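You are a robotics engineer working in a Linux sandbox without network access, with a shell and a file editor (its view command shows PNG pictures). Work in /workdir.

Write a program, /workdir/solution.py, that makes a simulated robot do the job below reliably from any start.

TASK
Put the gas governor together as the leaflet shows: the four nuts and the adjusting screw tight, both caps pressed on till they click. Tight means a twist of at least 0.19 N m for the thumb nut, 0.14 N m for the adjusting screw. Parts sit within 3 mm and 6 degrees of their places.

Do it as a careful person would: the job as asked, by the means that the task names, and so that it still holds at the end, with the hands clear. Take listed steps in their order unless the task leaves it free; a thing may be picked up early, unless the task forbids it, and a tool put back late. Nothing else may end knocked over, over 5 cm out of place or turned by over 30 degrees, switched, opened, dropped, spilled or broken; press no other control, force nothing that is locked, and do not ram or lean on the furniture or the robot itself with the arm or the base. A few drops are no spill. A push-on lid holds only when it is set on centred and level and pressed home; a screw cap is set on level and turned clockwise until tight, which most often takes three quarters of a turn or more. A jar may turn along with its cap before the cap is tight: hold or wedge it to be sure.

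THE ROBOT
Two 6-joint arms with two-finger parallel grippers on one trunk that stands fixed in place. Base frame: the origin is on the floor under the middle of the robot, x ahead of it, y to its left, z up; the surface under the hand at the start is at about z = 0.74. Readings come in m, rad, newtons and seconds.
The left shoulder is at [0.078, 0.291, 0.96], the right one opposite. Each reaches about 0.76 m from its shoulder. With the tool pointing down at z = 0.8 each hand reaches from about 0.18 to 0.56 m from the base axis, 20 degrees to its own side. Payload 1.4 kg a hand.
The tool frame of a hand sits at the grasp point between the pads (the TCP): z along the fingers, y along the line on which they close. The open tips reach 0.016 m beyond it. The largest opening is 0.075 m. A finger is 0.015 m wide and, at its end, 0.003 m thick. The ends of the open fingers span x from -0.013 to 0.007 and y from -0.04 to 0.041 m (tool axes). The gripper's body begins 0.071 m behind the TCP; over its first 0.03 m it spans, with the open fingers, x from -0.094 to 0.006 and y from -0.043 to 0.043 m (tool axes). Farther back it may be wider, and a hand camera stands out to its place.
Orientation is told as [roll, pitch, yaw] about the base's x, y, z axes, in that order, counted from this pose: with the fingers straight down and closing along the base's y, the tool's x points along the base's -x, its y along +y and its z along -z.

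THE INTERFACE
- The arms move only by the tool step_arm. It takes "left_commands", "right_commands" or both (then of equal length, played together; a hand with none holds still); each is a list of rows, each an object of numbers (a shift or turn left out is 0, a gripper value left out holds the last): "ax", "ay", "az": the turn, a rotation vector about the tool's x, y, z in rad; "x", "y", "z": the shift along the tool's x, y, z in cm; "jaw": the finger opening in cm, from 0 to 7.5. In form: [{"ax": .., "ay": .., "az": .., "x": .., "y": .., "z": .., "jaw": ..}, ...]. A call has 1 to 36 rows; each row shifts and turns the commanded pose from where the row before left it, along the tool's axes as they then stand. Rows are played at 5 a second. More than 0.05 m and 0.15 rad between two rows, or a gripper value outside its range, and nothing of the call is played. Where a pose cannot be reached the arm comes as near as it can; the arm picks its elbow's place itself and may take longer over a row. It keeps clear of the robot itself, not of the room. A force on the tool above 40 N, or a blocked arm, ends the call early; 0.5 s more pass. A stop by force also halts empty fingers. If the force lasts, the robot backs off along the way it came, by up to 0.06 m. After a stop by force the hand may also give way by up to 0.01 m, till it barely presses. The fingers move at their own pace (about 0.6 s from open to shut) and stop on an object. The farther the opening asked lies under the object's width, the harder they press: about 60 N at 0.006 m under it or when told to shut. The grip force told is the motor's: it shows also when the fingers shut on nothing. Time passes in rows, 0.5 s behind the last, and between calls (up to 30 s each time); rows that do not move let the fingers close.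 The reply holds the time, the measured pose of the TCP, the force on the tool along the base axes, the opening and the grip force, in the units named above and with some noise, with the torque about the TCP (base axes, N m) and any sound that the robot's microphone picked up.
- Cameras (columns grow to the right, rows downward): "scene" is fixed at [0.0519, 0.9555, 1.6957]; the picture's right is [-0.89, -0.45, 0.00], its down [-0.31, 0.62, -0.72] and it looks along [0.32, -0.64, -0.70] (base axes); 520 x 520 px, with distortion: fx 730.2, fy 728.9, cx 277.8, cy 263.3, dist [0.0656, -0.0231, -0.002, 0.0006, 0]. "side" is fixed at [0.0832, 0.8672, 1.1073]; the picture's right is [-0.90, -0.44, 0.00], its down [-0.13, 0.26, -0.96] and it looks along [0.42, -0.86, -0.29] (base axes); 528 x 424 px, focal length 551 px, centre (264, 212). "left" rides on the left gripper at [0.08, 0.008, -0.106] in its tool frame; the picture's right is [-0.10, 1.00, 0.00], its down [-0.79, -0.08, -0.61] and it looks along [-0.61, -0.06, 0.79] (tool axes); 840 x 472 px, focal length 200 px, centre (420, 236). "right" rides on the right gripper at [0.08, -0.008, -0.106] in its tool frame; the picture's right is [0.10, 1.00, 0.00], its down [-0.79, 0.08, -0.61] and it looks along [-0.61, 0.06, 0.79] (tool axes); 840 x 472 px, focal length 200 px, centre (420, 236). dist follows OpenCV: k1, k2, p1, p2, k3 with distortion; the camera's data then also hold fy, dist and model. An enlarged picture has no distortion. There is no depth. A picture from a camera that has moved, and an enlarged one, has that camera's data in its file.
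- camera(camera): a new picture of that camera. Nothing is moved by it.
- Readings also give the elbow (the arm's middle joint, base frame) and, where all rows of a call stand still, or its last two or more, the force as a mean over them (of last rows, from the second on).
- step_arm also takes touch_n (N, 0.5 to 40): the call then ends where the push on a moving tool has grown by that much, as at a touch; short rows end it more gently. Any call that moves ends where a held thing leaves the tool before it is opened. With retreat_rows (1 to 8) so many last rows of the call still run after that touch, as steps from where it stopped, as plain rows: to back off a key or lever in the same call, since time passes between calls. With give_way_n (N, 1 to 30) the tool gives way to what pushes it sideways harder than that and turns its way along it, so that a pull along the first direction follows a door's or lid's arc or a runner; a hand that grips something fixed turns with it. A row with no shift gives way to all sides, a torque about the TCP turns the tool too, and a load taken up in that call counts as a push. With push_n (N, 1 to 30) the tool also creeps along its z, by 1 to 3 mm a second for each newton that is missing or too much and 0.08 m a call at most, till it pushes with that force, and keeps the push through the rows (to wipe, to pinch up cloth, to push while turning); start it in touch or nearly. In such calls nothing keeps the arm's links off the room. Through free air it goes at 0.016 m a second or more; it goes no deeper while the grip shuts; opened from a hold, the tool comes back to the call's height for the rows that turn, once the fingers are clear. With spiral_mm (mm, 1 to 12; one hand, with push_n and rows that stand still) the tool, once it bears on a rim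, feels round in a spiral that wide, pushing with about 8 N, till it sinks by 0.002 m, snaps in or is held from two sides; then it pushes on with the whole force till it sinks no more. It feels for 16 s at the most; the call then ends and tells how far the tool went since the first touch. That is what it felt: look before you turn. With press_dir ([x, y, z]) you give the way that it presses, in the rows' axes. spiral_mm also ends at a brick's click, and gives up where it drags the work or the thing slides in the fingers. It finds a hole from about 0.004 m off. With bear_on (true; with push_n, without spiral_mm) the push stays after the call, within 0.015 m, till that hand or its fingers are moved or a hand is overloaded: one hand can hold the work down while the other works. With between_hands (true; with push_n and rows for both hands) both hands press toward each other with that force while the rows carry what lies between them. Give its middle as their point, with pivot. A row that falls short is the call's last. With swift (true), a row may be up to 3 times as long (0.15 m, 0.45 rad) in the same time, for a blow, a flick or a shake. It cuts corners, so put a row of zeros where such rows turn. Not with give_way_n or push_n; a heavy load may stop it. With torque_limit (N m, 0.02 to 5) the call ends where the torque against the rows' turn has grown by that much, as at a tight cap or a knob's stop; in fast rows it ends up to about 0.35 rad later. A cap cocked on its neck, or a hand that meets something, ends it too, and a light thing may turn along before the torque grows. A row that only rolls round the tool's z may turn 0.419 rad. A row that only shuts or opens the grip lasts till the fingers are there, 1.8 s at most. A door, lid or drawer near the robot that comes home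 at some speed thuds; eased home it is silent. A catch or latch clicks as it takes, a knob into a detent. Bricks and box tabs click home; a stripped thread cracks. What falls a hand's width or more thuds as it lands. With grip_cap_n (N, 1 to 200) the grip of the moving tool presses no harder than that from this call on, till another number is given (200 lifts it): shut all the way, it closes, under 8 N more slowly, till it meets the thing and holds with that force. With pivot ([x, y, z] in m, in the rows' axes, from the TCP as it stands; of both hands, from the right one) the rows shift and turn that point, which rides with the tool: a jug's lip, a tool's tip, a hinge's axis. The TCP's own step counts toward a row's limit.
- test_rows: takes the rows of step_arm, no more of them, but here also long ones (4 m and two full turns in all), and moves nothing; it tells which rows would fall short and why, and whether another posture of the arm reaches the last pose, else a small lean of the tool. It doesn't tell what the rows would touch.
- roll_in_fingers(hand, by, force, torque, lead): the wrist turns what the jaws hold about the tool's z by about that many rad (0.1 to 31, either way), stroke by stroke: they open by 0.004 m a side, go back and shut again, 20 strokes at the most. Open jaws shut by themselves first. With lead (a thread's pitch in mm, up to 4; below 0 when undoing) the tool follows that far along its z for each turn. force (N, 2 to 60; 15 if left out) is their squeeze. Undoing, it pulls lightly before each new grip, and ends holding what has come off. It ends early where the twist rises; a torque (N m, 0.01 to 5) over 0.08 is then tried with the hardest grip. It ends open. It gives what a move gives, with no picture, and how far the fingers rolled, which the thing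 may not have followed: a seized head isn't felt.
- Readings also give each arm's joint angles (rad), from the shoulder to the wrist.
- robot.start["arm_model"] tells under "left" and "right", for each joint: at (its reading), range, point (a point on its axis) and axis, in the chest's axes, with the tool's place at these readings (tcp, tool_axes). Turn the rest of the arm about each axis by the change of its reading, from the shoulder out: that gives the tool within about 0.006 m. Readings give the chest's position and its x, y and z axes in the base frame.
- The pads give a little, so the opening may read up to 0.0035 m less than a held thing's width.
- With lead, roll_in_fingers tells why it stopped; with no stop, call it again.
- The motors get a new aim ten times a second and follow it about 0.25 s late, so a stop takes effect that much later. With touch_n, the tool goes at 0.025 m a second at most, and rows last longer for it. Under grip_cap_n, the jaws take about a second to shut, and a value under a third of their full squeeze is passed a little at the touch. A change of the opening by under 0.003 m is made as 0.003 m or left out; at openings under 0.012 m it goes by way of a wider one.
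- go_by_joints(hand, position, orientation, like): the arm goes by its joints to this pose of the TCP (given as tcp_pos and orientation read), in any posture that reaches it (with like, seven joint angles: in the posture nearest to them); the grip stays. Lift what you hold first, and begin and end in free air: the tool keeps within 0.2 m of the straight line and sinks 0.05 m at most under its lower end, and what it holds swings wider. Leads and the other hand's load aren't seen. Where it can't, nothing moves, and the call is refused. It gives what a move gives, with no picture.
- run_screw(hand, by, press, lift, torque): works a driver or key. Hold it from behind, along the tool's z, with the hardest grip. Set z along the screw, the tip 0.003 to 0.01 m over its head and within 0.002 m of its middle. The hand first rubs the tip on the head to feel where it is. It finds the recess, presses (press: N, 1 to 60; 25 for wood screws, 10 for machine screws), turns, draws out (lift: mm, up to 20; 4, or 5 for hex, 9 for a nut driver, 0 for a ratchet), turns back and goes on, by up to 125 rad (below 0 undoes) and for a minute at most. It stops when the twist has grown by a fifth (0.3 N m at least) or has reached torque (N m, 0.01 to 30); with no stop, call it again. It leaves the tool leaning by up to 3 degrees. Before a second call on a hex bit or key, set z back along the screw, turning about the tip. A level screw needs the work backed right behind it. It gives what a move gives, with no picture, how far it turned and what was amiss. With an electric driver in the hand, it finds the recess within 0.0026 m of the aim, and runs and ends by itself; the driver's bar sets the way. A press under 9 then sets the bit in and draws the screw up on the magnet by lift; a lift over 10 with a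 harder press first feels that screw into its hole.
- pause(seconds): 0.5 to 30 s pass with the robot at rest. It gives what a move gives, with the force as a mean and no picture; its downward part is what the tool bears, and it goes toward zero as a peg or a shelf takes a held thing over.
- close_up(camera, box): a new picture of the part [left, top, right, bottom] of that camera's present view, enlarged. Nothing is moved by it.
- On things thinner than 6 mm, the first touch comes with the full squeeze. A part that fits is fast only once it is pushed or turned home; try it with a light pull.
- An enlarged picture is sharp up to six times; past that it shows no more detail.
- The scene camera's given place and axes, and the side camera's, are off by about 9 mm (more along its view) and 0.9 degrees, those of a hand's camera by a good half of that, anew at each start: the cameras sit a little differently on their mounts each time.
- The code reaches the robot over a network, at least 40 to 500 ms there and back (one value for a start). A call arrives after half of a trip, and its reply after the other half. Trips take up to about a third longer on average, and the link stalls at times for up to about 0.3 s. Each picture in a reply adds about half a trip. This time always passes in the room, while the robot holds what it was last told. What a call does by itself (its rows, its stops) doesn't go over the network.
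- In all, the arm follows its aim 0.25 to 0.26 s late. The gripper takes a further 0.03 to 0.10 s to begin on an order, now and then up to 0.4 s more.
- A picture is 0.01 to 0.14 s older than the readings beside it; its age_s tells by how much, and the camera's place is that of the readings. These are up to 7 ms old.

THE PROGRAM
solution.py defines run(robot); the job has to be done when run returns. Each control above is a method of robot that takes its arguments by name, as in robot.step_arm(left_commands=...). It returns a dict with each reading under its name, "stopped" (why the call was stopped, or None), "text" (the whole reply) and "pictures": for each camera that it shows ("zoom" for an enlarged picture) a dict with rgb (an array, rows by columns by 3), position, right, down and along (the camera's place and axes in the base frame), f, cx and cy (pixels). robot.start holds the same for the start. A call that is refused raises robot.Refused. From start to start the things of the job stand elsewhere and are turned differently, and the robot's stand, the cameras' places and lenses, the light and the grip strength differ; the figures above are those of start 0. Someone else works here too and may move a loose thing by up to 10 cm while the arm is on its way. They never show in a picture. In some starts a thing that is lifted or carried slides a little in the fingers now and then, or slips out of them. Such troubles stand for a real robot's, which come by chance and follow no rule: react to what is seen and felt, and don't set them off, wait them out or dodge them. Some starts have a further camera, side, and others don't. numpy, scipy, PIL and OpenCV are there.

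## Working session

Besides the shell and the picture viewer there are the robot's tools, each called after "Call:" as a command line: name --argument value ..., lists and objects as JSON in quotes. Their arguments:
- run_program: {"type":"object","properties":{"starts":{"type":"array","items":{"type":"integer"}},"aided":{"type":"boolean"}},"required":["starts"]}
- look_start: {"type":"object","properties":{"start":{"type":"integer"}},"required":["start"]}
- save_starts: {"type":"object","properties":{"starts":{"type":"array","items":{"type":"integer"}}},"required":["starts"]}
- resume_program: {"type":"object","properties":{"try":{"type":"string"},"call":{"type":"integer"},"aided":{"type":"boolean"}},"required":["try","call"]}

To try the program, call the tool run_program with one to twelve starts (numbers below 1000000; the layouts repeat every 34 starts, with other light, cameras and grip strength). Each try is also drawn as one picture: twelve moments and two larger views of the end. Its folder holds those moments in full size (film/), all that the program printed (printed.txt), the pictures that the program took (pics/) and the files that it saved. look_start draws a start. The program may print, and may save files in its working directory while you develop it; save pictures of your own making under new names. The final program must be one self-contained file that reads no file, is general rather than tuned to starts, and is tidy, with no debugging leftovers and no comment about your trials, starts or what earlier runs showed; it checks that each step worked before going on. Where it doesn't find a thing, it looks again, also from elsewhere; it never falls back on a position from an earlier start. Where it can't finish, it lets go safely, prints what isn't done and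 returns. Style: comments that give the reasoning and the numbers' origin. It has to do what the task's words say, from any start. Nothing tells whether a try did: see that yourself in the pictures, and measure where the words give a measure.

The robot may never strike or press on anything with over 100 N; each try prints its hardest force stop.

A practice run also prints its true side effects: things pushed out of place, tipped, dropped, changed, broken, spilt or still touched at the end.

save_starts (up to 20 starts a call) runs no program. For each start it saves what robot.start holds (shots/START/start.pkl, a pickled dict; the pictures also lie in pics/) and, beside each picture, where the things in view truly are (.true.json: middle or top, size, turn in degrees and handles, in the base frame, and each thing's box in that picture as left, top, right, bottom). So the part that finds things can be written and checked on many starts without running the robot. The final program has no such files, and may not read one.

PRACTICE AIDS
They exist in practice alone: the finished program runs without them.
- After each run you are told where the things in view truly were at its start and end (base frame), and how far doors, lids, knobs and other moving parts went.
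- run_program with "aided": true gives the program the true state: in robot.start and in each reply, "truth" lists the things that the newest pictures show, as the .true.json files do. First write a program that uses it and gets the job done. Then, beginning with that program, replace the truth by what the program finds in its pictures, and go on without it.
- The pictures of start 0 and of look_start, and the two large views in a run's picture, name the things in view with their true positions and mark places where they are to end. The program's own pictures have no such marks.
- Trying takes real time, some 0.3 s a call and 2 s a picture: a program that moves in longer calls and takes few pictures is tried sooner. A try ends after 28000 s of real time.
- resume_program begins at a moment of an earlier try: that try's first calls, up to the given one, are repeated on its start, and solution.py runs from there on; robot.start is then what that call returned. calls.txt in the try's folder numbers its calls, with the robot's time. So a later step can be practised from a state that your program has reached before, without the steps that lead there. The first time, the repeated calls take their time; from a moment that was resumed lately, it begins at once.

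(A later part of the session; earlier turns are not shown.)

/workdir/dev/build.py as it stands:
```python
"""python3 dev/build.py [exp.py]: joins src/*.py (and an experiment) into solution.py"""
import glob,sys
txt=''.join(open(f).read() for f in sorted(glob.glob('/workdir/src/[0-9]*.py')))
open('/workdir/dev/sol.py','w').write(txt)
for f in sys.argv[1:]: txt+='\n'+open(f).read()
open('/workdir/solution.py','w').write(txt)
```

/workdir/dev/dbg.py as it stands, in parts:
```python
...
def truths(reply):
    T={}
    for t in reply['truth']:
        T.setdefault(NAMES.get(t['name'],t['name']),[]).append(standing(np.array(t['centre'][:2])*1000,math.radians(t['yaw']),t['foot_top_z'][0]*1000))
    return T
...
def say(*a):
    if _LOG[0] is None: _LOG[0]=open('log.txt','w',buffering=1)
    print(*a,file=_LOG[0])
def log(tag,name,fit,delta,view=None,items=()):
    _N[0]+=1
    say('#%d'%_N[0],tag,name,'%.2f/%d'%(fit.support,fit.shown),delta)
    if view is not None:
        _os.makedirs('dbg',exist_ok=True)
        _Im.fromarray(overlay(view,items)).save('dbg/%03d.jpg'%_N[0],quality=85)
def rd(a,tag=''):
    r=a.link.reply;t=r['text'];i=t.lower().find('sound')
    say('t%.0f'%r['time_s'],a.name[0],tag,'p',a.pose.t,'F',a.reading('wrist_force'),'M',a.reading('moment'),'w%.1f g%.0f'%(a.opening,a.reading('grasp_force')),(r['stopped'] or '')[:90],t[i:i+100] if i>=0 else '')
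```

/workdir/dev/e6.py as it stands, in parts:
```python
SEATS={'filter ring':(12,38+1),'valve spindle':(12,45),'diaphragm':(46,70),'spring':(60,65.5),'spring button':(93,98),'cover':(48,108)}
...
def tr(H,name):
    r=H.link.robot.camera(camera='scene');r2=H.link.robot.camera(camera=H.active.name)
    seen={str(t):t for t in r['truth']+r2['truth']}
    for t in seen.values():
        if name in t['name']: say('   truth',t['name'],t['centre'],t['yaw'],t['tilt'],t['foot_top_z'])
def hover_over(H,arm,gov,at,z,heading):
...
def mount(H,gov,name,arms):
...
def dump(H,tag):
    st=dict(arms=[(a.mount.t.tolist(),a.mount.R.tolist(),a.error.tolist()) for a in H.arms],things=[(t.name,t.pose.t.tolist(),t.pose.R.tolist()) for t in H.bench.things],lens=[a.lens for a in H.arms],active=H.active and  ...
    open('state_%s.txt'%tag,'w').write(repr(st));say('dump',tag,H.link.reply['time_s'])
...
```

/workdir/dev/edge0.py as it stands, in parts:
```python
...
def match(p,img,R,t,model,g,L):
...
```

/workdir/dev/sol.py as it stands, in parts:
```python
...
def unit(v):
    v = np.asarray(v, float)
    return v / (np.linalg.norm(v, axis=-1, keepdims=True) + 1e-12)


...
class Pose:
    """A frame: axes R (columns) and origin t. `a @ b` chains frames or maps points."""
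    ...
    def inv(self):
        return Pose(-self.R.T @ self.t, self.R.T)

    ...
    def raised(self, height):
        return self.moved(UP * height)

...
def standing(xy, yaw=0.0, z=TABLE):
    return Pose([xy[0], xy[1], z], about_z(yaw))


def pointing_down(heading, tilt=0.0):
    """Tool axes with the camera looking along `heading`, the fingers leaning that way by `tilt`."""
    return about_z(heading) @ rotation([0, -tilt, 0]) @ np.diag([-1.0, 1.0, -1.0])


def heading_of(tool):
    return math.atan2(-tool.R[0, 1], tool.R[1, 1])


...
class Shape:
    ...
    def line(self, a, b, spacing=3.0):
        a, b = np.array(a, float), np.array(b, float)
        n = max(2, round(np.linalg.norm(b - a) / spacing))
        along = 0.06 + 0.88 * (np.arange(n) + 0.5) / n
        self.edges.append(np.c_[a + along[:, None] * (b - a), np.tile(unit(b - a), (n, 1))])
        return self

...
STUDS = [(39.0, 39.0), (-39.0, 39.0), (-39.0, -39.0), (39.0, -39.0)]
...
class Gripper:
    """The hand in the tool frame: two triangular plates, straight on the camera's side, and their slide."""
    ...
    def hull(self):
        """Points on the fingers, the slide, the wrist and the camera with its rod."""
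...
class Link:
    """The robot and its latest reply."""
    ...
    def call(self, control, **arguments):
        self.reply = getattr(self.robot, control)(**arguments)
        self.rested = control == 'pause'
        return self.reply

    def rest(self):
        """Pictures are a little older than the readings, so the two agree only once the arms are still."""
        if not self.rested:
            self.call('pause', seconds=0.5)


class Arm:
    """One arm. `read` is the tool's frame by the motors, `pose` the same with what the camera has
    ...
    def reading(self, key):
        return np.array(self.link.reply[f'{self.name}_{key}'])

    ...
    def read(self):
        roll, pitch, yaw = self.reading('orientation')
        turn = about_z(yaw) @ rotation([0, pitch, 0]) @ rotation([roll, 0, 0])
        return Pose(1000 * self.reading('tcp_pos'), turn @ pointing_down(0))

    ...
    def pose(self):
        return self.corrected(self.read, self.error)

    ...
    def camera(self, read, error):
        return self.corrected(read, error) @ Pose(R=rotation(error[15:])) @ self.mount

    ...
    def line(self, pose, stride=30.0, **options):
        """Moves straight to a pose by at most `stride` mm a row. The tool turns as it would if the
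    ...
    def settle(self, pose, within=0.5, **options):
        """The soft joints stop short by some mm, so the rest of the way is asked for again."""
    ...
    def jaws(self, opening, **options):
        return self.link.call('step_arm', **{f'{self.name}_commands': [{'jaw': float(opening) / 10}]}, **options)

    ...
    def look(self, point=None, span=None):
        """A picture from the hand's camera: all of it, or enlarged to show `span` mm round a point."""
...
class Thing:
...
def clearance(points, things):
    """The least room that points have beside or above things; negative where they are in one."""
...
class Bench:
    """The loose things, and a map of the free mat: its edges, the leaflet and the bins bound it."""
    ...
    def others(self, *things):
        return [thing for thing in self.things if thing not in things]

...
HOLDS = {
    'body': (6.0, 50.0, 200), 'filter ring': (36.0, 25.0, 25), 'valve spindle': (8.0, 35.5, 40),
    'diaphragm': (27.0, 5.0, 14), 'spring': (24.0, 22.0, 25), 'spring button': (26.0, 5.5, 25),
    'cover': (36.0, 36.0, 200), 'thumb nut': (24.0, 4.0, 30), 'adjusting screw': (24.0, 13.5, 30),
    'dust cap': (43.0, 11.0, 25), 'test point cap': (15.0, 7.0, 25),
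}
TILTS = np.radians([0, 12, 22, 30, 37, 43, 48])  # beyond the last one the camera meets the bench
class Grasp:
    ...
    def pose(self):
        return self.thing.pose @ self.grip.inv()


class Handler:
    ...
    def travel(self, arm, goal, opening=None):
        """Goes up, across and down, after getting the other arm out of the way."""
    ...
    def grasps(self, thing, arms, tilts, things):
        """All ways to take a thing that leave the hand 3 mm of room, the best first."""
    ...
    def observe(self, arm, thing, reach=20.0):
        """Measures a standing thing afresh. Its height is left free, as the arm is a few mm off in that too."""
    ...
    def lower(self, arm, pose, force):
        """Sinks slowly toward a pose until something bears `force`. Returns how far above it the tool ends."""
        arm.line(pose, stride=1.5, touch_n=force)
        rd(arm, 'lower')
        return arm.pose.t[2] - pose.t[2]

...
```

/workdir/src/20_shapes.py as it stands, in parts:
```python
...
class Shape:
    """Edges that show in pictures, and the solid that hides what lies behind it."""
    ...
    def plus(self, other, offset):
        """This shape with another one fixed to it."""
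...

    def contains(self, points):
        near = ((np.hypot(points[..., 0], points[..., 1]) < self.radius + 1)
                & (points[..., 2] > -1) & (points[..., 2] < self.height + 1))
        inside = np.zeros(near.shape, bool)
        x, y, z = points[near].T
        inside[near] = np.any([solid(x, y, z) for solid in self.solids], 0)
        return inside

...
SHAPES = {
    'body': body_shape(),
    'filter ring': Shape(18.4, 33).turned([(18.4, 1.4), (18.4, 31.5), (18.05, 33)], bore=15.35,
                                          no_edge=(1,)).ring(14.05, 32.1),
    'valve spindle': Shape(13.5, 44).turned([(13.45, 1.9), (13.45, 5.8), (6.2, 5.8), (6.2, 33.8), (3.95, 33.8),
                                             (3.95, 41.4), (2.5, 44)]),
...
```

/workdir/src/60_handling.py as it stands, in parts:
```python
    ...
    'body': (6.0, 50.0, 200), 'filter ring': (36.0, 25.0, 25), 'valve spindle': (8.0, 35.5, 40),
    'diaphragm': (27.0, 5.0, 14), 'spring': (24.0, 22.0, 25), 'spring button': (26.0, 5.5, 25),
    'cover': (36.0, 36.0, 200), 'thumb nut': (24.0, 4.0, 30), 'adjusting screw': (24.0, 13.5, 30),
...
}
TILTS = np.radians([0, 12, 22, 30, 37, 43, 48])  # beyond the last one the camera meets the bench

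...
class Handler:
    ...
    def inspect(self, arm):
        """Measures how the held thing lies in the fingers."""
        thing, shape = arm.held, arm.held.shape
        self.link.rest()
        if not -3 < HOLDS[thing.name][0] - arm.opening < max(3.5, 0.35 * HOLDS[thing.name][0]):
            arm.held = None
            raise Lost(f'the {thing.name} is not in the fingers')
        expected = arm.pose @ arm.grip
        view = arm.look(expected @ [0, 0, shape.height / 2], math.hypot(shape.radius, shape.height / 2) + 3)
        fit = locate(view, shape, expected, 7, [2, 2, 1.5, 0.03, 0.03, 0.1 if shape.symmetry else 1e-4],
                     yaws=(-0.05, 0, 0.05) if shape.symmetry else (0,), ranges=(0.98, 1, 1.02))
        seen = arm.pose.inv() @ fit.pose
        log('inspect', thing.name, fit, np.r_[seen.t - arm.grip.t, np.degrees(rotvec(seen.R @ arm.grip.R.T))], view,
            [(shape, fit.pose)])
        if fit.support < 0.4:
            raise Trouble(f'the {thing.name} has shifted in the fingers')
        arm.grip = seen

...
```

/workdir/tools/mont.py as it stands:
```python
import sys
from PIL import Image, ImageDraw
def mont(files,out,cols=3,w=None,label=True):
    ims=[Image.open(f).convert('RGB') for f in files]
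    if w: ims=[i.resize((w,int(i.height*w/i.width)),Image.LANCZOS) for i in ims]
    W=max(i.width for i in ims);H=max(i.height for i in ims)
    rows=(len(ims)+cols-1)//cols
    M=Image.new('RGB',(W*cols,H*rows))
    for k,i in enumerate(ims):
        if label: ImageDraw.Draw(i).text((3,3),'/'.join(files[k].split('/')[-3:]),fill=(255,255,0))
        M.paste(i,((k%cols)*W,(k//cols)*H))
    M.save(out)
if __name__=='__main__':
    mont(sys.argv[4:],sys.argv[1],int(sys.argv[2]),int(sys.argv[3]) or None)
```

View /workdir/view/a.png

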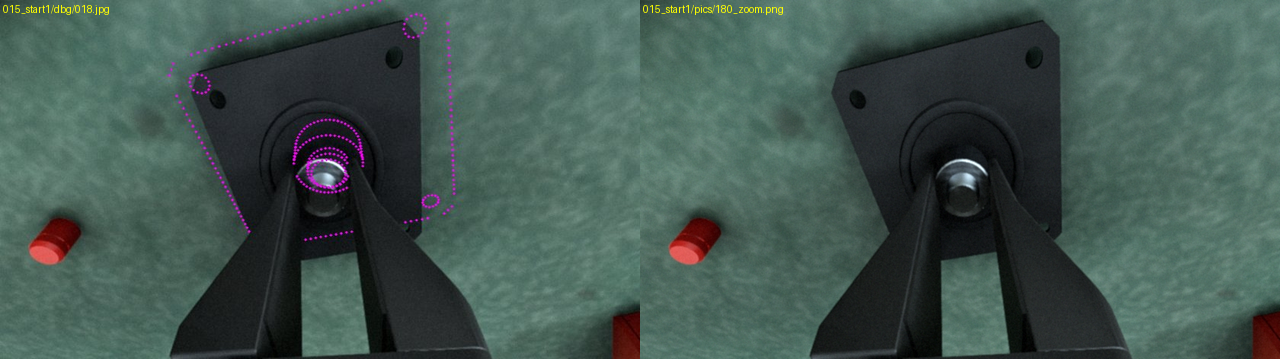

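```bash
cd /workdir && cat > dev/resume.py <<'E'
"""python3 dev/resume.py RUN TAG : writes dev/_state.py, prints the call number"""
import sys,re
run,tag=sys.argv[1:3]
st=open(f'/workdir/runs/{run}/state_{tag}.txt').read()
t=[float(l.split()[2]) for l in open(f'/workdir/runs/{run}/log.txt') if l.startswith('dump '+tag+' ')][-1]
calls=[l.split() for l in open(f'/workdir/runs/{run}/calls.txt') if re.match(r'\s*\d+ ',l)]
print([c for c in calls if abs(float(c[1])-t)<1.5],t)
open('/workdir/dev/_state.py','w').write('STATE='+st+'\n')
E
cat >> dev/e6.py <<'E'
def restore(robot):
    H=Handler.__new__(Handler);H.link=Link(robot);H.bench=Bench();H.reserved=[];H.arms=[]
    for name,(t,R,e),lens in zip(('left','right'),STATE['arms'],STATE['lens']):
        a=Arm.__new__(Arm);a.link,a.name,a.side=H.link,name,1 if name=='left' else -1
        a.base=np.array([60.,300.*a.side]);a.mount=Pose(t,R);a.error=np.array(e);a.lens=lens;a.held=a.grip=None;H.arms.append(a)
    H.active={'left':H.arms[0],'right':H.arms[1],None:None}[STATE['active']]
    H.bench.things=[Thing(n,Pose(t,R)) for n,t,R in STATE['things']]
    H.link.call('pause',seconds=.5)
    return H
def named(H,name): return [t for t in H.bench.things if t.name==name][0]
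def snap(v,name): _os.makedirs('dbg',exist_ok=True);_Im.fromarray(v.rgb).save('dbg/%s.jpg'%name,quality=88)
E
cat > dev/e7.py <<'E'
def run(robot):
    H=restore(robot);L=H.arms[0];th=named(H,'diaphragm')
    for tag,hold in (('hub',(27.,5.,3)),('boss',(16.,14.5,3))):
        HOLDS['diaphragm']=hold
        g=H.grasps(th,[L],TILTS[:1],H.bench.others(th))[0]
        H.travel(L,g.pose.raised(g.rise),g.opening);H.observe(L,th);L.settle(g.pose.raised(g.rise-8),.8);H.observe(L,th,6)
        L.settle(g.pose,.5,stride=4,touch_n=10)
        for cap in (2,4,7,10,20):
            L.jaws(0,grip_cap_n=cap);H.link.call('pause',seconds=1.5);rd(L,tag+str(cap))
            snap(L.look(th.pose@[0,0,10],70),tag+'%02d'%cap)
        tr(H,'diaphragm')
        L.jaws(g.opening);H.link.call('pause',seconds=1.5);snap(L.look(th.pose@[0,0,10],70),tag+'open')
E
python3 dev/resume.py 015_start1 valve_spindle; python3 dev/build.py dev/dbg.py dev/e2.py dev/e6.py dev/_state.py dev/e7.py
```

```text
[['130', '175.1', 's', 'step_arm'], ['131', '176.4', 's', 'pause'], ['132', '176.6', 's', 'close_up'], ['133', '177.1', 's', 'camera'], ['134', '177.4', 's', 'camera']] 176.4
```

Call:
resume_program --try "015_start1" --call 134 --aided true

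```text
start 1: the program ran to its end; ended at 260 s after 68 calls; force stops 0; side effects: gv diaphragm is still touched; picture: runs/016_start1/film.png
truly, at the start (base frame, m): governor body middle [0.393, 0.178, 0.775], turned 1.0 degrees; filter ring middle [0.526, 0.104, 0.756], turned 89.0 degrees; valve spindle middle [0.354, 0.289, 0.762], turned 125.0 degrees; diaphragm middle [0.517, 0.475, 0.75], turned 162.0 degrees; spring middle [0.399, 0.414, 0.759], turned -131.0 degrees; spring button middle [0.325, 0.46, 0.747], turned 71.0 degrees; governor cover middle [0.559, -0.095, 0.775], turned -9.0 degrees; thumb nut middle [0.523, 0.174, 0.746], turned -158.0 degrees; thumb nut middle [0.431, 0.035, 0.746], turned -108.0 degrees; thumb nut middle [0.635, 0.248, 0.746], turned -136.0 degrees; thumb nut middle [0.495, 0.024, 0.746], turned 76.0 degrees; adjusting screw middle [0.332, -0.098, 0.752], turned 24.0 degrees; dust cap middle [0.657, 0.117, 0.753], turned -80.0 degrees; test point cap middle [0.488, 0.344, 0.749], turned 53.0 degrees
truly, at the end (base frame, m): governor body middle [0.393, 0.178, 0.775], turned 1.0 degrees; filter ring middle [0.392, 0.178, 0.768], turned 168.0 degrees; valve spindle middle [0.392, 0.178, 0.774], turned 107.0 degrees; diaphragm middle [0.517, 0.473, 0.75], turned 161.0 degrees; spring middle [0.399, 0.414, 0.759], turned -131.0 degrees; spring button middle [0.325, 0.46, 0.747], turned 71.0 degrees; governor cover middle [0.559, -0.095, 0.775], turned -9.0 degrees; thumb nut middle [0.523, 0.174, 0.746], turned -158.0 degrees; thumb nut middle [0.431, 0.035, 0.746], turned -108.0 degrees; thumb nut middle [0.635, 0.248, 0.746], turned -136.0 degrees; thumb nut middle [0.495, 0.024, 0.746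], turned 76.0 degrees; adjusting screw middle [0.332, -0.098, 0.752], turned 24.0 degrees; dust cap middle [0.657, 0.117, 0.753], turned -80.0 degrees; test point cap middle [0.488, 0.344, 0.749], turned 53.0 degrees; swirl disc rest middle [0.495, 0.82, 0.745], turned -90.0 degrees; swirl disc middle [0.495, 0.82, 0.791], turned -90.0 degrees
```

```bash
cd /workdir && D=$(ls -d runs/*/ | tail -1); cut -c1-190 ${D}log.txt; python3 tools/mont.py view/a.png 4 400 ${D}dbg/hub*.jpg ${D}dbg/boss*.jpg
```

```text
#1 observe diaphragm 0.60/324 [-0.80  0.75  0.61]
#2 observe diaphragm 0.57/318 [-0.54  0.63  0.29]
t201 l hub2 p [515.22 475.66 760.03] F [ 0.20 -0.70  0.10] M [ 0.02 -0.04  0.00] w24.0 g3  
t204 l hub4 p [515.22 475.66 760.03] F [-1.20 -0.10  0.30] M [0.00 0.03 0.00] w24.0 g3  
t208 l hub7 p [515.22 475.76 760.03] F [-1.00  0.00 -0.20] M [0.00 0.00 0.02] w24.0 g3  
t212 l hub10 p [515.33 475.66 760.04] F [-1.10  1.20 -0.10] M [ 0.02  0.01 -0.02] w22.1 g6  
t216 l hub20 p [515.12 476.06 760.04] F [-0.50  0.10 -0.40] M [-0.02  0.03 -0.04] w18.7 g17  
   truth diaphragm [0.517, 0.475, 0.75] 162.0 0 [0.74, 0.76]
#3 observe diaphragm 0.60/322 [-0.19  0.70 -0.08]
#4 observe diaphragm 0.58/319 [-0.17 -0.82 -0.15]
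t239 l boss2 p [515.90 475.87 771.11] F [-0.50  0.90  2.30] M [-0.03  0.00 -0.01] w14.4 g4  
t242 l boss4 p [516.00 475.97 771.11] F [-0.90 -0.20  0.40] M [ 0.01  0.00 -0.02] w14.4 g3  
t246 l boss7 p [516.20 476.37 771.25] F [1.40 1.10 1.90] M [-0.06 -0.01  0.01] w13.4 g5  
t250 l boss10 p [516.71 476.27 771.35] F [2.30 1.20 1.30] M [-0.04  0.04  0.03] w13.0 g8  
t255 l boss20 p [516.90 477.68 771.37] F [-1.80  0.20 -0.40] M [0.01 0.04 0.03] w11.0 g17  
   truth diaphragm [0.517, 0.473, 0.75] 161.0 0 [0.74, 0.76]
```

View /workdir/view/a.png

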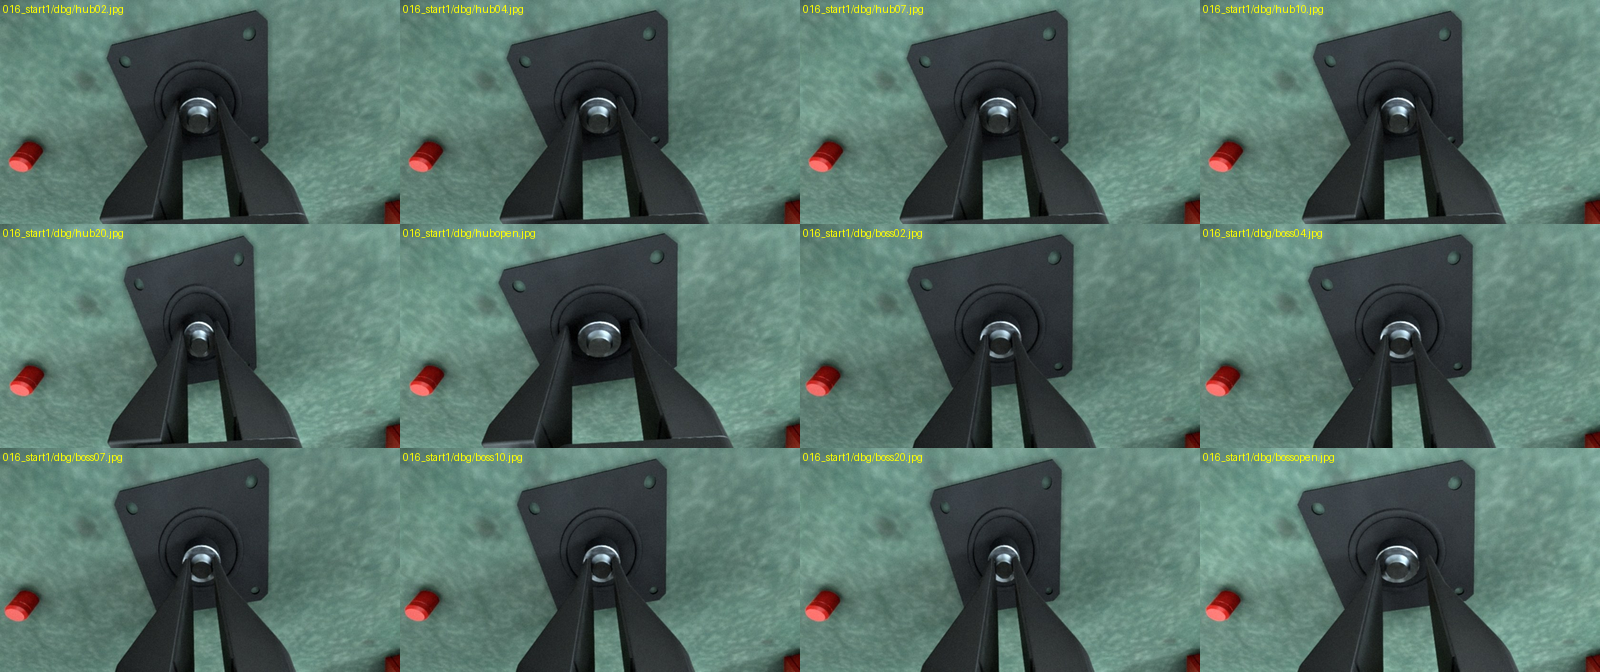

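```bash
cd /workdir && python3 - <<'E'
s=open('src/20_shapes.py').read()
s=s.replace('''    def contains(self, points):
        near =''','''    def squashed(self, along, factor):
        """This shape, made narrower in one direction."""
        narrow = np.eye(3) + (factor - 1) * np.outer(along, along)
        thin = Shape(self.radius, self.height, self.symmetry)
        thin.edges = [np.c_[e[:, :3] @ narrow, unit(e[:, 3:] @ narrow)] for e in self.edges]
        thin.solids = [lambda x, y, z: self.contains(np.stack([x, y, z], -1) @ np.linalg.inv(narrow))]
        return thin

    def contains(self, points):
        near =''')
open('src/20_shapes.py','w').write(s)
s=open('src/60_handling.py').read()
s=s.replace("'diaphragm': (27.0, 5.0, 14)","'diaphragm': (26.8, 5.0, 3)")
s=s.replace('''        expected = arm.pose @ arm.grip
''','''        expected = arm.pose @ arm.grip
        if thing.name in SOFT:
            shape = shape.squashed(unit(arm.grip.R[1] * [1, 1, 0]), min(1.0, (arm.opening + 0.2) / HOLDS[thing.name][0]))
''')
s=s.replace("TILTS = np","SOFT = ['diaphragm']\nTILTS = np")
open('src/60_handling.py','w').write(s)
s=open('dev/e6.py').read()
s+='''
def rebuild(H):
    gov=named(H,'body')
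    for n,(seat,_) in SEATS.items():
        if not any(t.name==n for t in H.bench.things): gov.shape=gov.shape.plus(SHAPES[n],(0,0,seat))
    return gov
'''
open('dev/e6.py','w').write(s)
E
cat > dev/e7.py <<'E'
def run(robot):
    H=restore(robot);L=H.arms[0];gov=rebuild(H)
    for name in list(SEATS)[2:]:
        mount(H,gov,name,[L]);dump(H,name.replace(' ','_'))
E
python3 dev/build.py dev/dbg.py dev/e2.py dev/e6.py dev/_state.py dev/e7.py
```

```text
(no output)
```

Call:
resume_program --try "015_start1" --call 134 --aided true

```text
start 1: the program crashed; ended at 326 s after 127 calls; force stops 0; side effects: none; picture: runs/017_start1/film.png
truly, at the start (base frame, m): governor body middle [0.393, 0.178, 0.775], turned 1.0 degrees; filter ring middle [0.526, 0.104, 0.756], turned 89.0 degrees; valve spindle middle [0.354, 0.289, 0.762], turned 125.0 degrees; diaphragm middle [0.517, 0.475, 0.75], turned 162.0 degrees; spring middle [0.399, 0.414, 0.759], turned -131.0 degrees; spring button middle [0.325, 0.46, 0.747], turned 71.0 degrees; governor cover middle [0.559, -0.095, 0.775], turned -9.0 degrees; thumb nut middle [0.523, 0.174, 0.746], turned -158.0 degrees; thumb nut middle [0.431, 0.035, 0.746], turned -108.0 degrees; thumb nut middle [0.635, 0.248, 0.746], turned -136.0 degrees; thumb nut middle [0.495, 0.024, 0.746], turned 76.0 degrees; adjusting screw middle [0.332, -0.098, 0.752], turned 24.0 degrees; dust cap middle [0.657, 0.117, 0.753], turned -80.0 degrees; test point cap middle [0.488, 0.344, 0.749], turned 53.0 degrees
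truly, at the end (base frame, m): governor body middle [0.393, 0.178, 0.775], turned 1.0 degrees; filter ring middle [0.392, 0.178, 0.768], turned 168.0 degrees; diaphragm middle [0.392, 0.178, 0.796], turned -179.0 degrees; spring middle [0.392, 0.178, 0.819], turned -169.0 degrees; spring button middle [0.392, 0.178, 0.84], turned 20.0 degrees; governor cover middle [0.49, -0.061, 0.775], turned -6.0 degrees; thumb nut middle [0.523, 0.174, 0.746], turned -158.0 degrees; thumb nut middle [0.431, 0.035, 0.746], turned -108.0 degrees; thumb nut middle [0.635, 0.248, 0.746], turned -136.0 degrees; thumb nut middle [0.495, 0.024, 0.746], turned 76.0 degrees; adjusting screw middle [0.332, -0.098, 0.752], turned 24.0 degrees; dust cap middle [0.657, 0.117, 0.753], turned -80.0 degrees; test point cap middle [0.488, 0.344, 0.749], turned 53.0 degrees; parts bin middle [0.82, -0.16, 0.8], turned -88.0 degrees; governor leaflet middle [0.833, 0.215, 0.873], turned -91.0 degrees
Traceback (most recent call last):
  File "solution.py", line 1106, in run
    mount(H,gov,name,[L]);dump(H,name.replace(' ','_'))
    ~~~~~^^^^^^^^^^^^^^^^
  File "solution.py", line 1066, in mount
    arm=H.fetch(th,arms)
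  File "solution.py", line 978, in fetch
    self.shift(thing, takers)
    ~~~~~~~~~~^^^^^^^^^^^^^^^
  File "solution.py", line 967, in shift
    self.pick(grasps[0])
    ~~~~~~~~~^^^^^^^^^^^
  File "solution.py", line 908, in pick
    if self.observe(arm, thing) > 12:
       ~~~~~~~~~~~~^^^^^^^^^^^^
  File "solution.py", line 878, in observe
    raise Lost(f'the {thing.name} is not where it was')
<run_path>.Lost: the cover is not where it was
```

```bash
cd /workdir && D=$(ls -d runs/*/ | tail -1); cut -c1-190 ${D}log.txt
```

```text
#1 observe diaphragm 0.59/324 [-0.79  0.80  0.64]
#2 observe diaphragm 0.58/317 [-0.26  0.88  0.58]
t197 l shut p [516.51 476.98 763.75] F [-0.90 -0.90 -0.40] M [ 0.03  0.00 -0.01] w25.9 g1  
#3 inspect diaphragm 0.64/288 [-0.10  0.63 -0.05 -0.45  0.35 -0.30]
margin 0.5901223208733218
#4 inspect diaphragm 0.59/288 [ 0.21 -0.07  0.10 -0.01 -0.34 -0.08]
#5 observe body 0.76/101 [-0.26  0.11  0.20]
t214 l lower p [391.75 177.73 832.35] F [0.20 0.50 1.50] M [-0.03  0.01 -0.01] w23.0 g4 stopped in row 6 (left hand): the force on the tool changed by as much as was asked; the c 
diaphragm ends at [-1.01  0.54 69.47]
#6 seated diaphragm 0.60/314 [-0.21 -0.51 45.16]
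   truth diaphragm [0.392, 0.178, 0.796] -179.0 0 [0.786, 0.805]
dump diaphragm 217.9
#7 observe spring 0.59/135 [-1.93 -0.34  0.39]
#8 observe spring 0.59/135 [ 0.63  0.07 -0.20]
t232 l shut p [397.73 413.66 777.71] F [-0.10  0.80  2.70] M [ 0.06 -0.03 -0.01] w22.8 g21  
#9 inspect spring 0.56/113 [-1.80  0.15  2.13 -0.55 -0.91 -0.00]
margin 0.5167740180987697
#10 inspect spring 0.56/114 [ 0.26  0.04 -0.29  0.03  0.01  0.00]
#11 observe body 0.47/491 [ 0.01 -0.10 -0.77]
#12 observe body 0.48/464 [-0.18  0.39  1.11]
#13 observe body 0.47/468 [ 0.07  0.05 -0.70]
t260 l lower p [391.68 177.81 839.93] F [-0.20 -0.20  1.30] M [0.02 0.02 0.00] w22.8 g22  
spring ends at [ 0.56 -0.05 60.62]
#14 seated spring 0.58/135 [-0.25  0.32 60.78]
   truth spring [0.392, 0.178, 0.819] -169.0 0 [0.8, 0.838]
   truth spring button [0.325, 0.46, 0.747] 71.0 0 [0.74, 0.755]
dump spring 264.2
#15 observe spring button 0.68/132 [-1.64  1.11 -0.78]
#16 observe spring button 0.65/132 [-0.39  0.08 -0.02]
t282 l shut p [323.40 460.76 760.48] F [-1.80 -1.40  0.70] M [ 0.02 -0.02  0.00] w24.7 g27  
#17 inspect spring button 0.65/106 [-0.18 -0.69 -0.11 -0.11 -0.19  0.00]
margin 0.484881653016775
#18 inspect spring button 0.65/106 [ 0.20  0.03 -0.20 -0.08  0.29 -0.00]
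#19 observe body 0.50/570 [ 0.57  0.80 -1.18]
#20 observe body 0.46/553 [ 0.18 -0.80  0.93]
#21 observe body 0.48/554 [-0.66 -0.14 -0.35]
t310 l lower p [392.81 178.12 853.16] F [-1.00 -0.10 -0.80] M [ 0.01 -0.02  0.03] w24.7 g27 stopped in row 9 (left hand): the force on the tool changed by as much as was asked; the c 
spring button ends at [ 0.37  0.69 92.85]
#22 seated spring button 0.63/133 [ 0.73  0.30 92.78]
   truth spring button [0.392, 0.178, 0.84] 20.0 0 [0.833, 0.848]
dump spring_button 314.0
#23 observe cover 0.08/403 [ 7.75  4.90 17.32]
```

```bash
cd /workdir && python3 - <<'E'
s=open('dev/e6.py').read()
s=s.replace("    arm=H.fetch(th,arms)\n","    arm=fetch(H,th,arms)\n")
s+='''
def fetch(H,th,arms):
    for i in range(3):
        try: return H.fetch(th,arms)
        except Lost as e:
            say('LOST',e)
            T=truths(dict(truth=H.link.robot.camera(camera='scene')['truth']+H.link.robot.camera(camera=H.active.name)['truth']))
            p=min(T[th.name],key=lambda p:np.linalg.norm(p.t-th.pose.t));th.pose=standing(p.t,p.yaw)
'''
open('dev/e6.py','w').write(s)
E
cat > dev/e7.py <<'E'
def run(robot):
    H=restore(robot);L=H.arms[0];gov=rebuild(H)
    mount(H,gov,'cover',[L]);dump(H,'cover')
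    th=named(H,'thumb nut');arm=fetch(H,th,[L])
    at=STUDS[0];hd=gov.pose.yaw+math.atan2(at[1],at[0])
    tool=hover_over(H,arm,gov,at,70,hd)
    H.lower(arm,tool(50),5);say('nut ends at',(gov.pose.inv()@arm.pose@arm.grip).t)
    H.link.rest();snap(arm.look(arm.pose.t,45),'nut0');dump(H,'nut')
    for k in range(3):
        r=H.link.call('roll_in_fingers',hand='left',by=1.0,force=15,lead=1.0,torque=0.25)
        say(r['text'][:900],[k for k in r if k not in robot.start]);rd(arm,'rolled');say('heading',math.degrees(heading_of(arm.pose)),math.degrees(hd));tr(H,'nut')
        snap(arm.look(arm.pose.t,45),'nut%d'%(k+1))
E
python3 dev/resume.py 017_start1 spring_button; tail -4 runs/017_start1/calls.txt; python3 dev/build.py dev/dbg.py dev/e2.py dev/e6.py dev/_state.py dev/e7.py
```

```text
[['251', '312.8', 's', 'step_arm'], ['252', '314.0', 's', 'pause'], ['253', '314.3', 's', 'close_up'], ['254', '314.8', 's', 'camera'], ['255', '315.2', 's', 'camera']] 314.0
258 323.1 s step_arm
259 324.2 s step_arm
260 325.5 s pause
261 325.8 s close_up
```

Call:
resume_program --try "017_start1" --call 255 --aided true

```text
start 1: the program ran to its end; ended at 501 s after 126 calls; force stops 0; side effects: gv nut1 is still touched; gv cover is still touched; picture: runs/018_start1/film.png
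truly, at the start (base frame, m): governor body middle [0.393, 0.178, 0.775], turned 1.0 degrees; filter ring middle [0.526, 0.104, 0.756], turned 89.0 degrees; valve spindle middle [0.354, 0.289, 0.762], turned 125.0 degrees; diaphragm middle [0.517, 0.475, 0.75], turned 162.0 degrees; spring middle [0.399, 0.414, 0.759], turned -131.0 degrees; spring button middle [0.325, 0.46, 0.747], turned 71.0 degrees; governor cover middle [0.559, -0.095, 0.775], turned -9.0 degrees; thumb nut middle [0.523, 0.174, 0.746], turned -158.0 degrees; thumb nut middle [0.431, 0.035, 0.746], turned -108.0 degrees; thumb nut middle [0.635, 0.248, 0.746], turned -136.0 degrees; thumb nut middle [0.495, 0.024, 0.746], turned 76.0 degrees; adjusting screw middle [0.332, -0.098, 0.752], turned 24.0 degrees; dust cap middle [0.657, 0.117, 0.753], turned -80.0 degrees; test point cap middle [0.488, 0.344, 0.749], turned 53.0 degrees
truly, at the end (base frame, m): governor body middle [0.386, 0.176, 0.775], turned -7.0 degrees; filter ring middle [0.385, 0.176, 0.768], turned 160.0 degrees; diaphragm middle [0.385, 0.176, 0.796], turned 173.0 degrees; spring button middle [0.385, 0.176, 0.84], turned 12.0 degrees; governor cover middle [0.385, 0.176, 0.824], turned 83.0 degrees; thumb nut middle [0.429, 0.21, 0.806], turned 140.0 degrees; thumb nut middle [0.431, 0.035, 0.746], turned -108.0 degrees; thumb nut middle [0.635, 0.248, 0.746], turned -136.0 degrees; thumb nut middle [0.495, 0.024, 0.746], turned 76.0 degrees; adjusting screw middle [0.332, -0.098, 0.752], turned 24.0 degrees; dust cap middle [0.657, 0.117, 0.753], turned -80.0 degrees; test point cap middle [0.488, 0.344, 0.749], turned 53.0 degrees; governor leaflet middle [0.833, 0.215, 0.873], turned -91.0 degrees
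```

```bash
cd /workdir && D=$(ls -d runs/*/ | tail -1); cut -c1-900 ${D}log.txt | awk '{ if (length($0)>200 && $0 ~ /^t[0-9]/) print substr($0,1,150); else print }'
```

```text
#1 observe cover 0.07/404 [ 9.08  7.03 13.26]
LOST the cover is not where it was
#2 observe cover 0.83/402 [ 1.68 -0.67  1.89]
#3 observe cover 0.81/394 [-0.35  0.68  0.20]
t346 r shut p [491.29 -60.70 794.12] F [-1.70 -1.40  0.30] M [ 0.05  0.00 -0.01] w35.3 g54  
#4 inspect cover 0.78/361 [ 0.42  0.04 -0.03  0.21 -0.73 -0.09]
#5 inspect cover 0.80/357 [ 0.01 -0.02  0.04  0.03  0.05  0.01]
t360 r lower p [306.58  26.02 794.85] F [-0.10 -0.10  0.90] M [ 0.12 -0.13  0.00] w35.3 g54 stopped in row 5 (right hand): the force on the tool changed by as much as was asked; the  
#6 observe cover 0.85/398 [0.25 0.39 3.13]
#7 observe cover 0.74/401 [-0.21 -3.05 -1.60]
#8 observe cover 0.73/393 [-0.82 -1.03  0.04]
t386 l shut p [306.33  21.73 793.98] F [ 0.50 -0.90 -0.50] M [ 0.08 -0.10 -0.06] w35.3 g54  
#9 inspect cover 0.72/352 [ 0.28  0.52 -0.27  0.40 -0.60 -0.65]
margin 0.3381313397607104
#10 inspect cover 0.70/352 [ 0.04 -0.01  0.02  0.03 -0.01  0.06]
#11 observe body 0.43/135 [ 5.87 -2.20 -9.17]
not seen
t411 l lower p [394.19 176.76 840.55] F [-0.70 -1.00  0.90] M [-0.09 -0.07 -0.03] w35.3 g54 stopped in row 8 (left hand): the force on the tool changed by as much as was asked; the c 
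cover ends at [ 0.48  0.51 49.06]
#12 seated cover 0.74/386 [ 0.34 -0.92 49.14]
   truth governor cover [0.393, 0.177, 0.823] 91.0 0 [0.788, 0.859]
dump cover 415.9
#13 observe thumb nut 0.69/155 [0.00 0.97 0.58]
#14 observe thumb nut 0.67/156 [-0.08 -1.66  0.09]
t434 l shut p [524.80 173.01 761.47] F [-2.20  0.20  0.20] M [-0.01 -0.03  0.02] w22.8 g27  
#15 inspect thumb nut 0.68/122 [0.50 0.65 0.19 0.08 0.55 0.00]
margin 0.5679400726418935
#16 inspect thumb nut 0.74/123 [ 0.04  0.09 -0.09 -0.28  0.01  0.00]
#17 observe body 0.52/604 [0.70 1.02 0.85]
#18 observe body 0.50/600 [-0.43 -1.41  0.02]
#19 observe body 0.52/589 [0.24 1.22 0.25]
t465 l lower p [432.44 219.79 820.52] F [ 0.50 -0.70  0.50] M [ 0.06 -0.01  0.02] w22.8 g26 stopped in row 15 (left hand): the force on the tool changed by as much as was asked; the  
nut ends at [38.96 39.39 59.16]
dump nut 465.9
time_s: 472.3
left_tcp_pos: [0.4344, 0.2191, 0.8193]
left_orientation: [-0.005, 0.019, -0.166]
left_wrist_force: [0.4, 0.2, -0.2]
left_mean force: [0.54, -0.19, 0.33]
left_moment: [-0.01, 0.01, 0.01]
left_opening: 0.036
left_grasp_force: 0.0
left_joint angles: [0.206, 0.742, 0.0, 1.459, 0.96, 1.566, 0.04]
left_elbow: [0.254, 0.2589, 1.155]
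right_tcp_pos: [0.2526, -0.4318, 0.9519]
right_orientation: [0.024, -0.023, -0.604]
right_wrist_force: [-0.7, -0.5, 0.0]
right_mean force: [-0.17, 0.25, -0.15]
right_moment: [-0.03, 0.02, 0.01]
right_opening: 0.0444
right_grasp_force: 0.0
right_joint angles: [-0.616, 0.005, 0.0, 1.929, 1.185, 1.546, -0.012]
right_elbow: [0.077, -0.312, 1.2239]
chest position: [0.0001, -0.0, 0.9601]
chest axes: [[1.0, 0.0, 0.0], [0.0, 1.0, 0.0], [0.0, 0.0, 1.0]]
fingers rolled: 0.995
strokes: 1 ['left_mean force', 'right_mean force', 'fingers rolled', 'strokes']
t472 l rolled p [433.95 218.36 819.52] F [ 0.40  0.20 -0.20] M [-0.01  0.01  0.01] w36.0 g0  
heading -11.00156598618006 45.96675185139486
   truth thumb nut [0.431, 0.218, 0.806] -140.0 0 [0.8, 0.813]
   truth thumb nut [0.431, 0.035, 0.746] -108.0 0 [0.74, 0.753]
   truth thumb nut [0.635, 0.248, 0.746] -136.0 0 [0.74, 0.753]
   truth thumb nut [0.495, 0.024, 0.746] 76.0 0 [0.74, 0.753]
time_s: 481.6
left_tcp_pos: [0.4338, 0.218, 0.8187]
left_orientation: [-0.016, 0.005, -1.166]
left_wrist_force: [1.5, -0.3, 0.2]
left_mean force: [1.22, -0.61, 0.55]
left_moment: [-0.04, 0.08, 0.05]
left_opening: 0.0362
left_grasp_force: 0.1
left_joint angles: [0.3, 0.677, 0.0, 1.573, 0.908, 1.564, -0.866]
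left_elbow: [0.2369, 0.245, 1.1661]
right_tcp_pos: [0.2526, -0.4319, 0.9519]
right_orientation: [0.024, -0.023, -0.604]
right_wrist_force: [-0.4, 1.0, 0.7]
right_mean force: [-0.17, 0.09, -0.08]
right_moment: [-0.05, -0.02, 0.0]
right_opening: 0.0444
right_grasp_force: 0.1
right_joint angles: [-0.616, 0.005, 0.0, 1.929, 1.185, 1.546, -0.012]
right_elbow: [0.077, -0.312, 1.2239]
chest position: [0.0001, -0.0, 0.9601]
chest axes: [[1.0, 0.0, 0.0], [0.0, 1.0, 0.0], [0.0, 0.0, 1.0]]
fingers rolled: 0.995
strokes: 1 ['left_mean force', 'right_mean force', 'fingers rolled', 'strokes']
t482 l rolled p [434.16 215.94 819.28] F [ 1.50 -0.30  0.20] M [-0.04  0.08  0.05] w36.2 g0  
heading -68.23145008437476 45.96675185139486
   truth thumb nut [0.431, 0.218, 0.806] 163.0 0 [0.8, 0.813]
   truth thumb nut [0.431, 0.035, 0.746] -108.0 0 [0.74, 0.753]
   truth thumb nut [0.635, 0.248, 0.746] -136.0 0 [0.74, 0.753]
   truth thumb nut [0.495, 0.024, 0.746] 76.0 0 [0.74, 0.753]
time_s: 498.1
left_tcp_pos: [0.4334, 0.215, 0.8193]
left_orientation: [0.009, -0.023, -1.48]
left_wrist_force: [0.7, 0.5, -0.3]
left_mean force: [0.34, 0.14, -0.02]
left_moment: [0.0, 0.08, 0.08]
left_opening: 0.037
left_grasp_force: 0.0
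left_joint angles: [0.321, 0.609, 0.0, 1.681, 0.836, 1.553, -1.159]
left_elbow: [0.2219, 0.2459, 1.1771]
right_tcp_pos: [0.2527, -0.4319, 0.9519]
right_orientation: [0.024, -0.023, -0.604]
right_wrist_force: [0.0, 0.3, 0.4]
right_mean force: [-0.2, 0.05, -0.11]
right_moment: [-0.02, 0.01, 0.04]
right_opening: 0.0444
right_grasp_force: 0.0
right_joint angles: [-0.616, 0.005, 0.0, 1.929, 1.185, 1.546, -0.012]
right_elbow: [0.0781, -0.3119, 1.2238]
chest position: [0.0001, -0.0, 0.9601]
chest axes: [[1.0, 0.0, 0.0], [0.0, 1.0, 0.0], [0.0, 0.0, 1.0]]
fingers rolled: 0.175
strokes: 2
stopped: the twist at the wrist rose to the torque asked for ['left_mean force', 'right_mean force', 'fingers rolled', 'strokes']
t498 l rolled p [433.88 212.43 820.39] F [ 0.70  0.50 -0.30] M [0.00 0.08 0.08] w37.0 g0 the twist at the wrist rose to the torque asked for 
heading -86.17752211283658 45.96675185139486
   truth thumb nut [0.429, 0.21, 0.806] 140.0 0 [0.8, 0.813]
   truth thumb nut [0.431, 0.035, 0.746] -108.0 0 [0.74, 0.753]
   truth thumb nut [0.635, 0.248, 0.746] -136.0 0 [0.74, 0.753]
   truth thumb nut [0.495, 0.024, 0.746] 76.0 0 [0.74, 0.753]
```

```bash
cd /workdir && cat > dev/e7.py <<'E'
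def run(robot):
    H=restore(robot);arm=H.arms[0];gov=rebuild(H);t0=_time.time()
    at=STUDS[0];out=gov.pose.yaw+math.atan2(at[1],at[0])
    tip=gov.pose@[*at,59.5]
    def tool(h): return Pose(tip+[0,0,Gripper.TIP],pointing_down(h))
    cover=Thing('cover',gov.pose.raised(48))
    say([(d,round(clearance(tool(out+math.radians(d))@Gripper(33).hull(),[cover]),1)) for d in range(0,120,10)])
    arm.jaws(33)
    for k in range(26):
        arm.line(tool(out+1.0));a=(tool(0).t-arm.pose.t);h0=heading_of(arm.pose)
        arm.jaws(0,grip_cap_n=25);b=(tool(0).t-arm.pose.t)
        r=arm.line(tool(out-1.0),torque_limit=0.2);c=(tool(0).t-arm.pose.t)
        say(k,'t%.0f'%r['time_s'],a,b,c,'%.0f'%math.degrees(h0-heading_of(arm.pose)),'F',arm.reading('wrist_force'),'Mz%.2f'%arm.reading('moment')[2],'w%.1f'%arm.opening,(r['stopped'] or '')[:60])
        if r['stopped']: dump(H,'seat');break
        arm.jaws(33)
        if k%3==0: T=truths(robot.camera(camera='left'));p=min(T['thumb nut'],key=lambda p:np.linalg.norm(p.t-tip));say('    nut',p.t,round(math.degrees(p.yaw)),'cover',T['cover'][0].t,round(math.degrees(T['cover'][0].yaw)))
    say('real',_time.time()-t0)
E
python3 dev/resume.py 018_start1 nut; python3 dev/build.py dev/dbg.py dev/e2.py dev/e6.py dev/_state.py dev/e7.py
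```

```text
[['364', '464.6', 's', 'step_arm'], ['365', '465.9', 's', 'pause'], ['366', '466.2', 's', 'close_up']] 465.9
```

Call:
resume_program --try "018_start1" --call 366 --aided true

```text
start 1: the program ran to its end; ended at 676 s after 88 calls; force stops 0; side effects: gv nut1 is still touched; picture: runs/019_start1/film.png
truly, at the start (base frame, m): governor body middle [0.393, 0.178, 0.775], turned 1.0 degrees; filter ring middle [0.526, 0.104, 0.756], turned 89.0 degrees; valve spindle middle [0.354, 0.289, 0.762], turned 125.0 degrees; diaphragm middle [0.517, 0.475, 0.75], turned 162.0 degrees; spring middle [0.399, 0.414, 0.759], turned -131.0 degrees; spring button middle [0.325, 0.46, 0.747], turned 71.0 degrees; governor cover middle [0.559, -0.095, 0.775], turned -9.0 degrees; thumb nut middle [0.523, 0.174, 0.746], turned -158.0 degrees; thumb nut middle [0.431, 0.035, 0.746], turned -108.0 degrees; thumb nut middle [0.635, 0.248, 0.746], turned -136.0 degrees; thumb nut middle [0.495, 0.024, 0.746], turned 76.0 degrees; adjusting screw middle [0.332, -0.098, 0.752], turned 24.0 degrees; dust cap middle [0.657, 0.117, 0.753], turned -80.0 degrees; test point cap middle [0.488, 0.344, 0.749], turned 53.0 degrees
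truly, at the end (base frame, m): governor body middle [0.393, 0.179, 0.775], turned 1.0 degrees; diaphragm middle [0.392, 0.179, 0.796], turned -179.0 degrees; spring button middle [0.392, 0.178, 0.84], turned 19.0 degrees; governor cover middle [0.393, 0.178, 0.823], turned 91.0 degrees; thumb nut middle [0.432, 0.218, 0.8], turned -102.0 degrees; thumb nut middle [0.431, 0.035, 0.746], turned -108.0 degrees; thumb nut middle [0.635, 0.248, 0.746], turned -136.0 degrees; thumb nut middle [0.495, 0.024, 0.746], turned 76.0 degrees; adjusting screw middle [0.332, -0.098, 0.752], turned 24.0 degrees; dust cap middle [0.657, 0.117, 0.753], turned -80.0 degrees; test point cap middle [0.488, 0.344, 0.749], turned 53.0 degrees; governor leaflet middle [0.833, 0.215, 0.873], turned -91.0 degrees
```

```bash
cd /workdir; D=$(ls -d runs/*/ | tail -1); cut -c1-200 ${D}log.txt
```

```text
[(0, np.float64(5.5)), (10, np.float64(5.5)), (20, np.float64(5.5)), (30, np.float64(5.5)), (40, np.float64(5.5)), (50, np.float64(5.5)), (60, np.float64(5.5)), (70, np.float64(2.6)), (80, np.float64(
0 t477 [ 0.93 -0.38  2.11] [ 0.73 -0.37  2.21] [-1.10  0.75  1.80] 114 F [ 2.30 -1.60  0.00] Mz0.04 w23.0 
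    nut [431.00 218.00 800.00] 162 cover [393.00 177.00 788.00] 91
1 t487 [ 0.33 -0.06 -1.50] [ 0.83  0.15 -1.38] [-1.19  1.25 -1.18] 114 F [ 3.20 -0.50  2.50] Mz0.02 w23.3 
2 t498 [-0.06 -2.91  2.55] [ 0.73 -1.48  1.35] [-2.39  0.95  0.70] 114 F [ 2.70 -0.20 -1.00] Mz0.05 w22.8 
3 t508 [ 1.33 -1.68  0.22] [ 0.93 -1.68 -0.37] [-2.09  1.57 -0.52] 113 F [ 3.60 -0.60  1.90] Mz0.03 w22.6 
    nut [431.00 218.00 799.00] -176 cover [393.00 178.00 788.00] 91
4 t519 [1.33 0.05 0.23] [ 0.63  0.56 -0.10] [-0.99  0.34 -0.57] 114 F [ 3.10 -1.90  1.70] Mz0.08 w22.8 
5 t530 [ 0.23 -0.06  0.10] [ 0.43  0.03 -0.08] [-0.89  1.15 -0.48] 114 F [ 2.80 -1.40  2.70] Mz0.08 w23.0 
6 t540 [ 1.03 -0.26  0.88] [ 0.53 -0.87  0.39] [-1.28  0.54  0.03] 114 F [-0.40 -0.20 -1.60] Mz-0.01 w23.3 
    nut [432.00 218.00 798.00] -160 cover [393.00 178.00 788.00] 91
7 t551 [ 0.43 -0.27  0.64] [ 0.53 -0.16 -0.18] [-1.09  0.96 -0.48] 114 F [ 1.00  0.00 -0.40] Mz0.03 w22.8 
8 t561 [ 2.12 -0.86  0.70] [ 1.02  0.05 -0.12] [-0.78  1.06  0.14] 114 F [0.10 0.00 0.00] Mz0.08 w22.8 
9 t571 [ 0.43 -0.37  0.60] [ 0.33 -0.27  0.21] [-0.80  0.44  0.10] 114 F [ 2.90 -1.20  1.70] Mz0.07 w22.8 
    nut [431.00 218.00 797.00] -140 cover [393.00 178.00 788.00] 91
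10 t582 [ 1.33 -0.97  0.24] [ 1.32 -1.14  0.33] [-1.59  0.63  0.13] 114 F [-2.20 -0.50 -1.60] Mz0.04 w23.3 
11 t593 [ 1.73 -1.37  0.80] [ 1.22 -0.75  0.38] [-1.58  0.85  0.13] 114 F [ 3.30 -1.00  2.80] Mz0.04 w23.3 
12 t603 [ 2.33 -0.98  0.70] [ 1.42 -0.87  0.17] [-1.17  0.44  0.06] 113 F [ 0.40 -1.10  0.80] Mz0.02 w22.8 
    nut [431.00 218.00 796.00] -117 cover [393.00 178.00 788.00] 91
13 t613 [0.53 0.55 1.11] [0.73 0.44 0.42] [ 0.13 -0.36  0.29] 113 F [-3.50 -0.20 -1.10] Mz0.02 w22.8 
14 t624 [-1.67  0.04  0.89] [ 0.43 -0.35  1.23] [-0.79  0.76  0.33] 114 F [-0.20 -0.70 -1.10] Mz0.08 w23.0 
15 t634 [-0.57 -1.49 -1.02] [ 0.83 -0.36 -1.29] [-1.40  0.74 -1.60] 114 F [ 4.00 -0.60  2.30] Mz0.05 w23.3 
    nut [431.00 218.00 795.00] -101 cover [393.00 178.00 788.00] 91
16 t645 [ 0.53 -0.65  1.99] [ 0.72 -0.24  1.68] [-0.78  0.55  0.74] 114 F [-0.30 -0.70 -2.90] Mz0.03 w22.8 
17 t655 [ 1.03 -0.46  0.71] [ 0.43 -0.26 -0.09] [-0.78  0.14 -0.04] 113 F [-1.90  0.00 -0.50] Mz0.02 w22.8 
18 t665 [0.63 0.05 0.60] [0.23 0.27 0.29] [0.84 0.54 0.20] 113 F [-3.30 -0.90 -2.10] Mz0.09 w22.8 
    nut [431.00 218.00 794.00] -79 cover [393.00 178.00 788.00] 91
19 t676 [-0.17 -1.49  2.40] [ 0.53 -1.39  2.12] [-0.82 -1.11  1.56] 42 F [ 1.60 -0.60  2.10] Mz-0.02 w22.8 stopped in row 7 (left hand): the torque grew by the amount 
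dump seat 675.6
real 147.0762221813202
```

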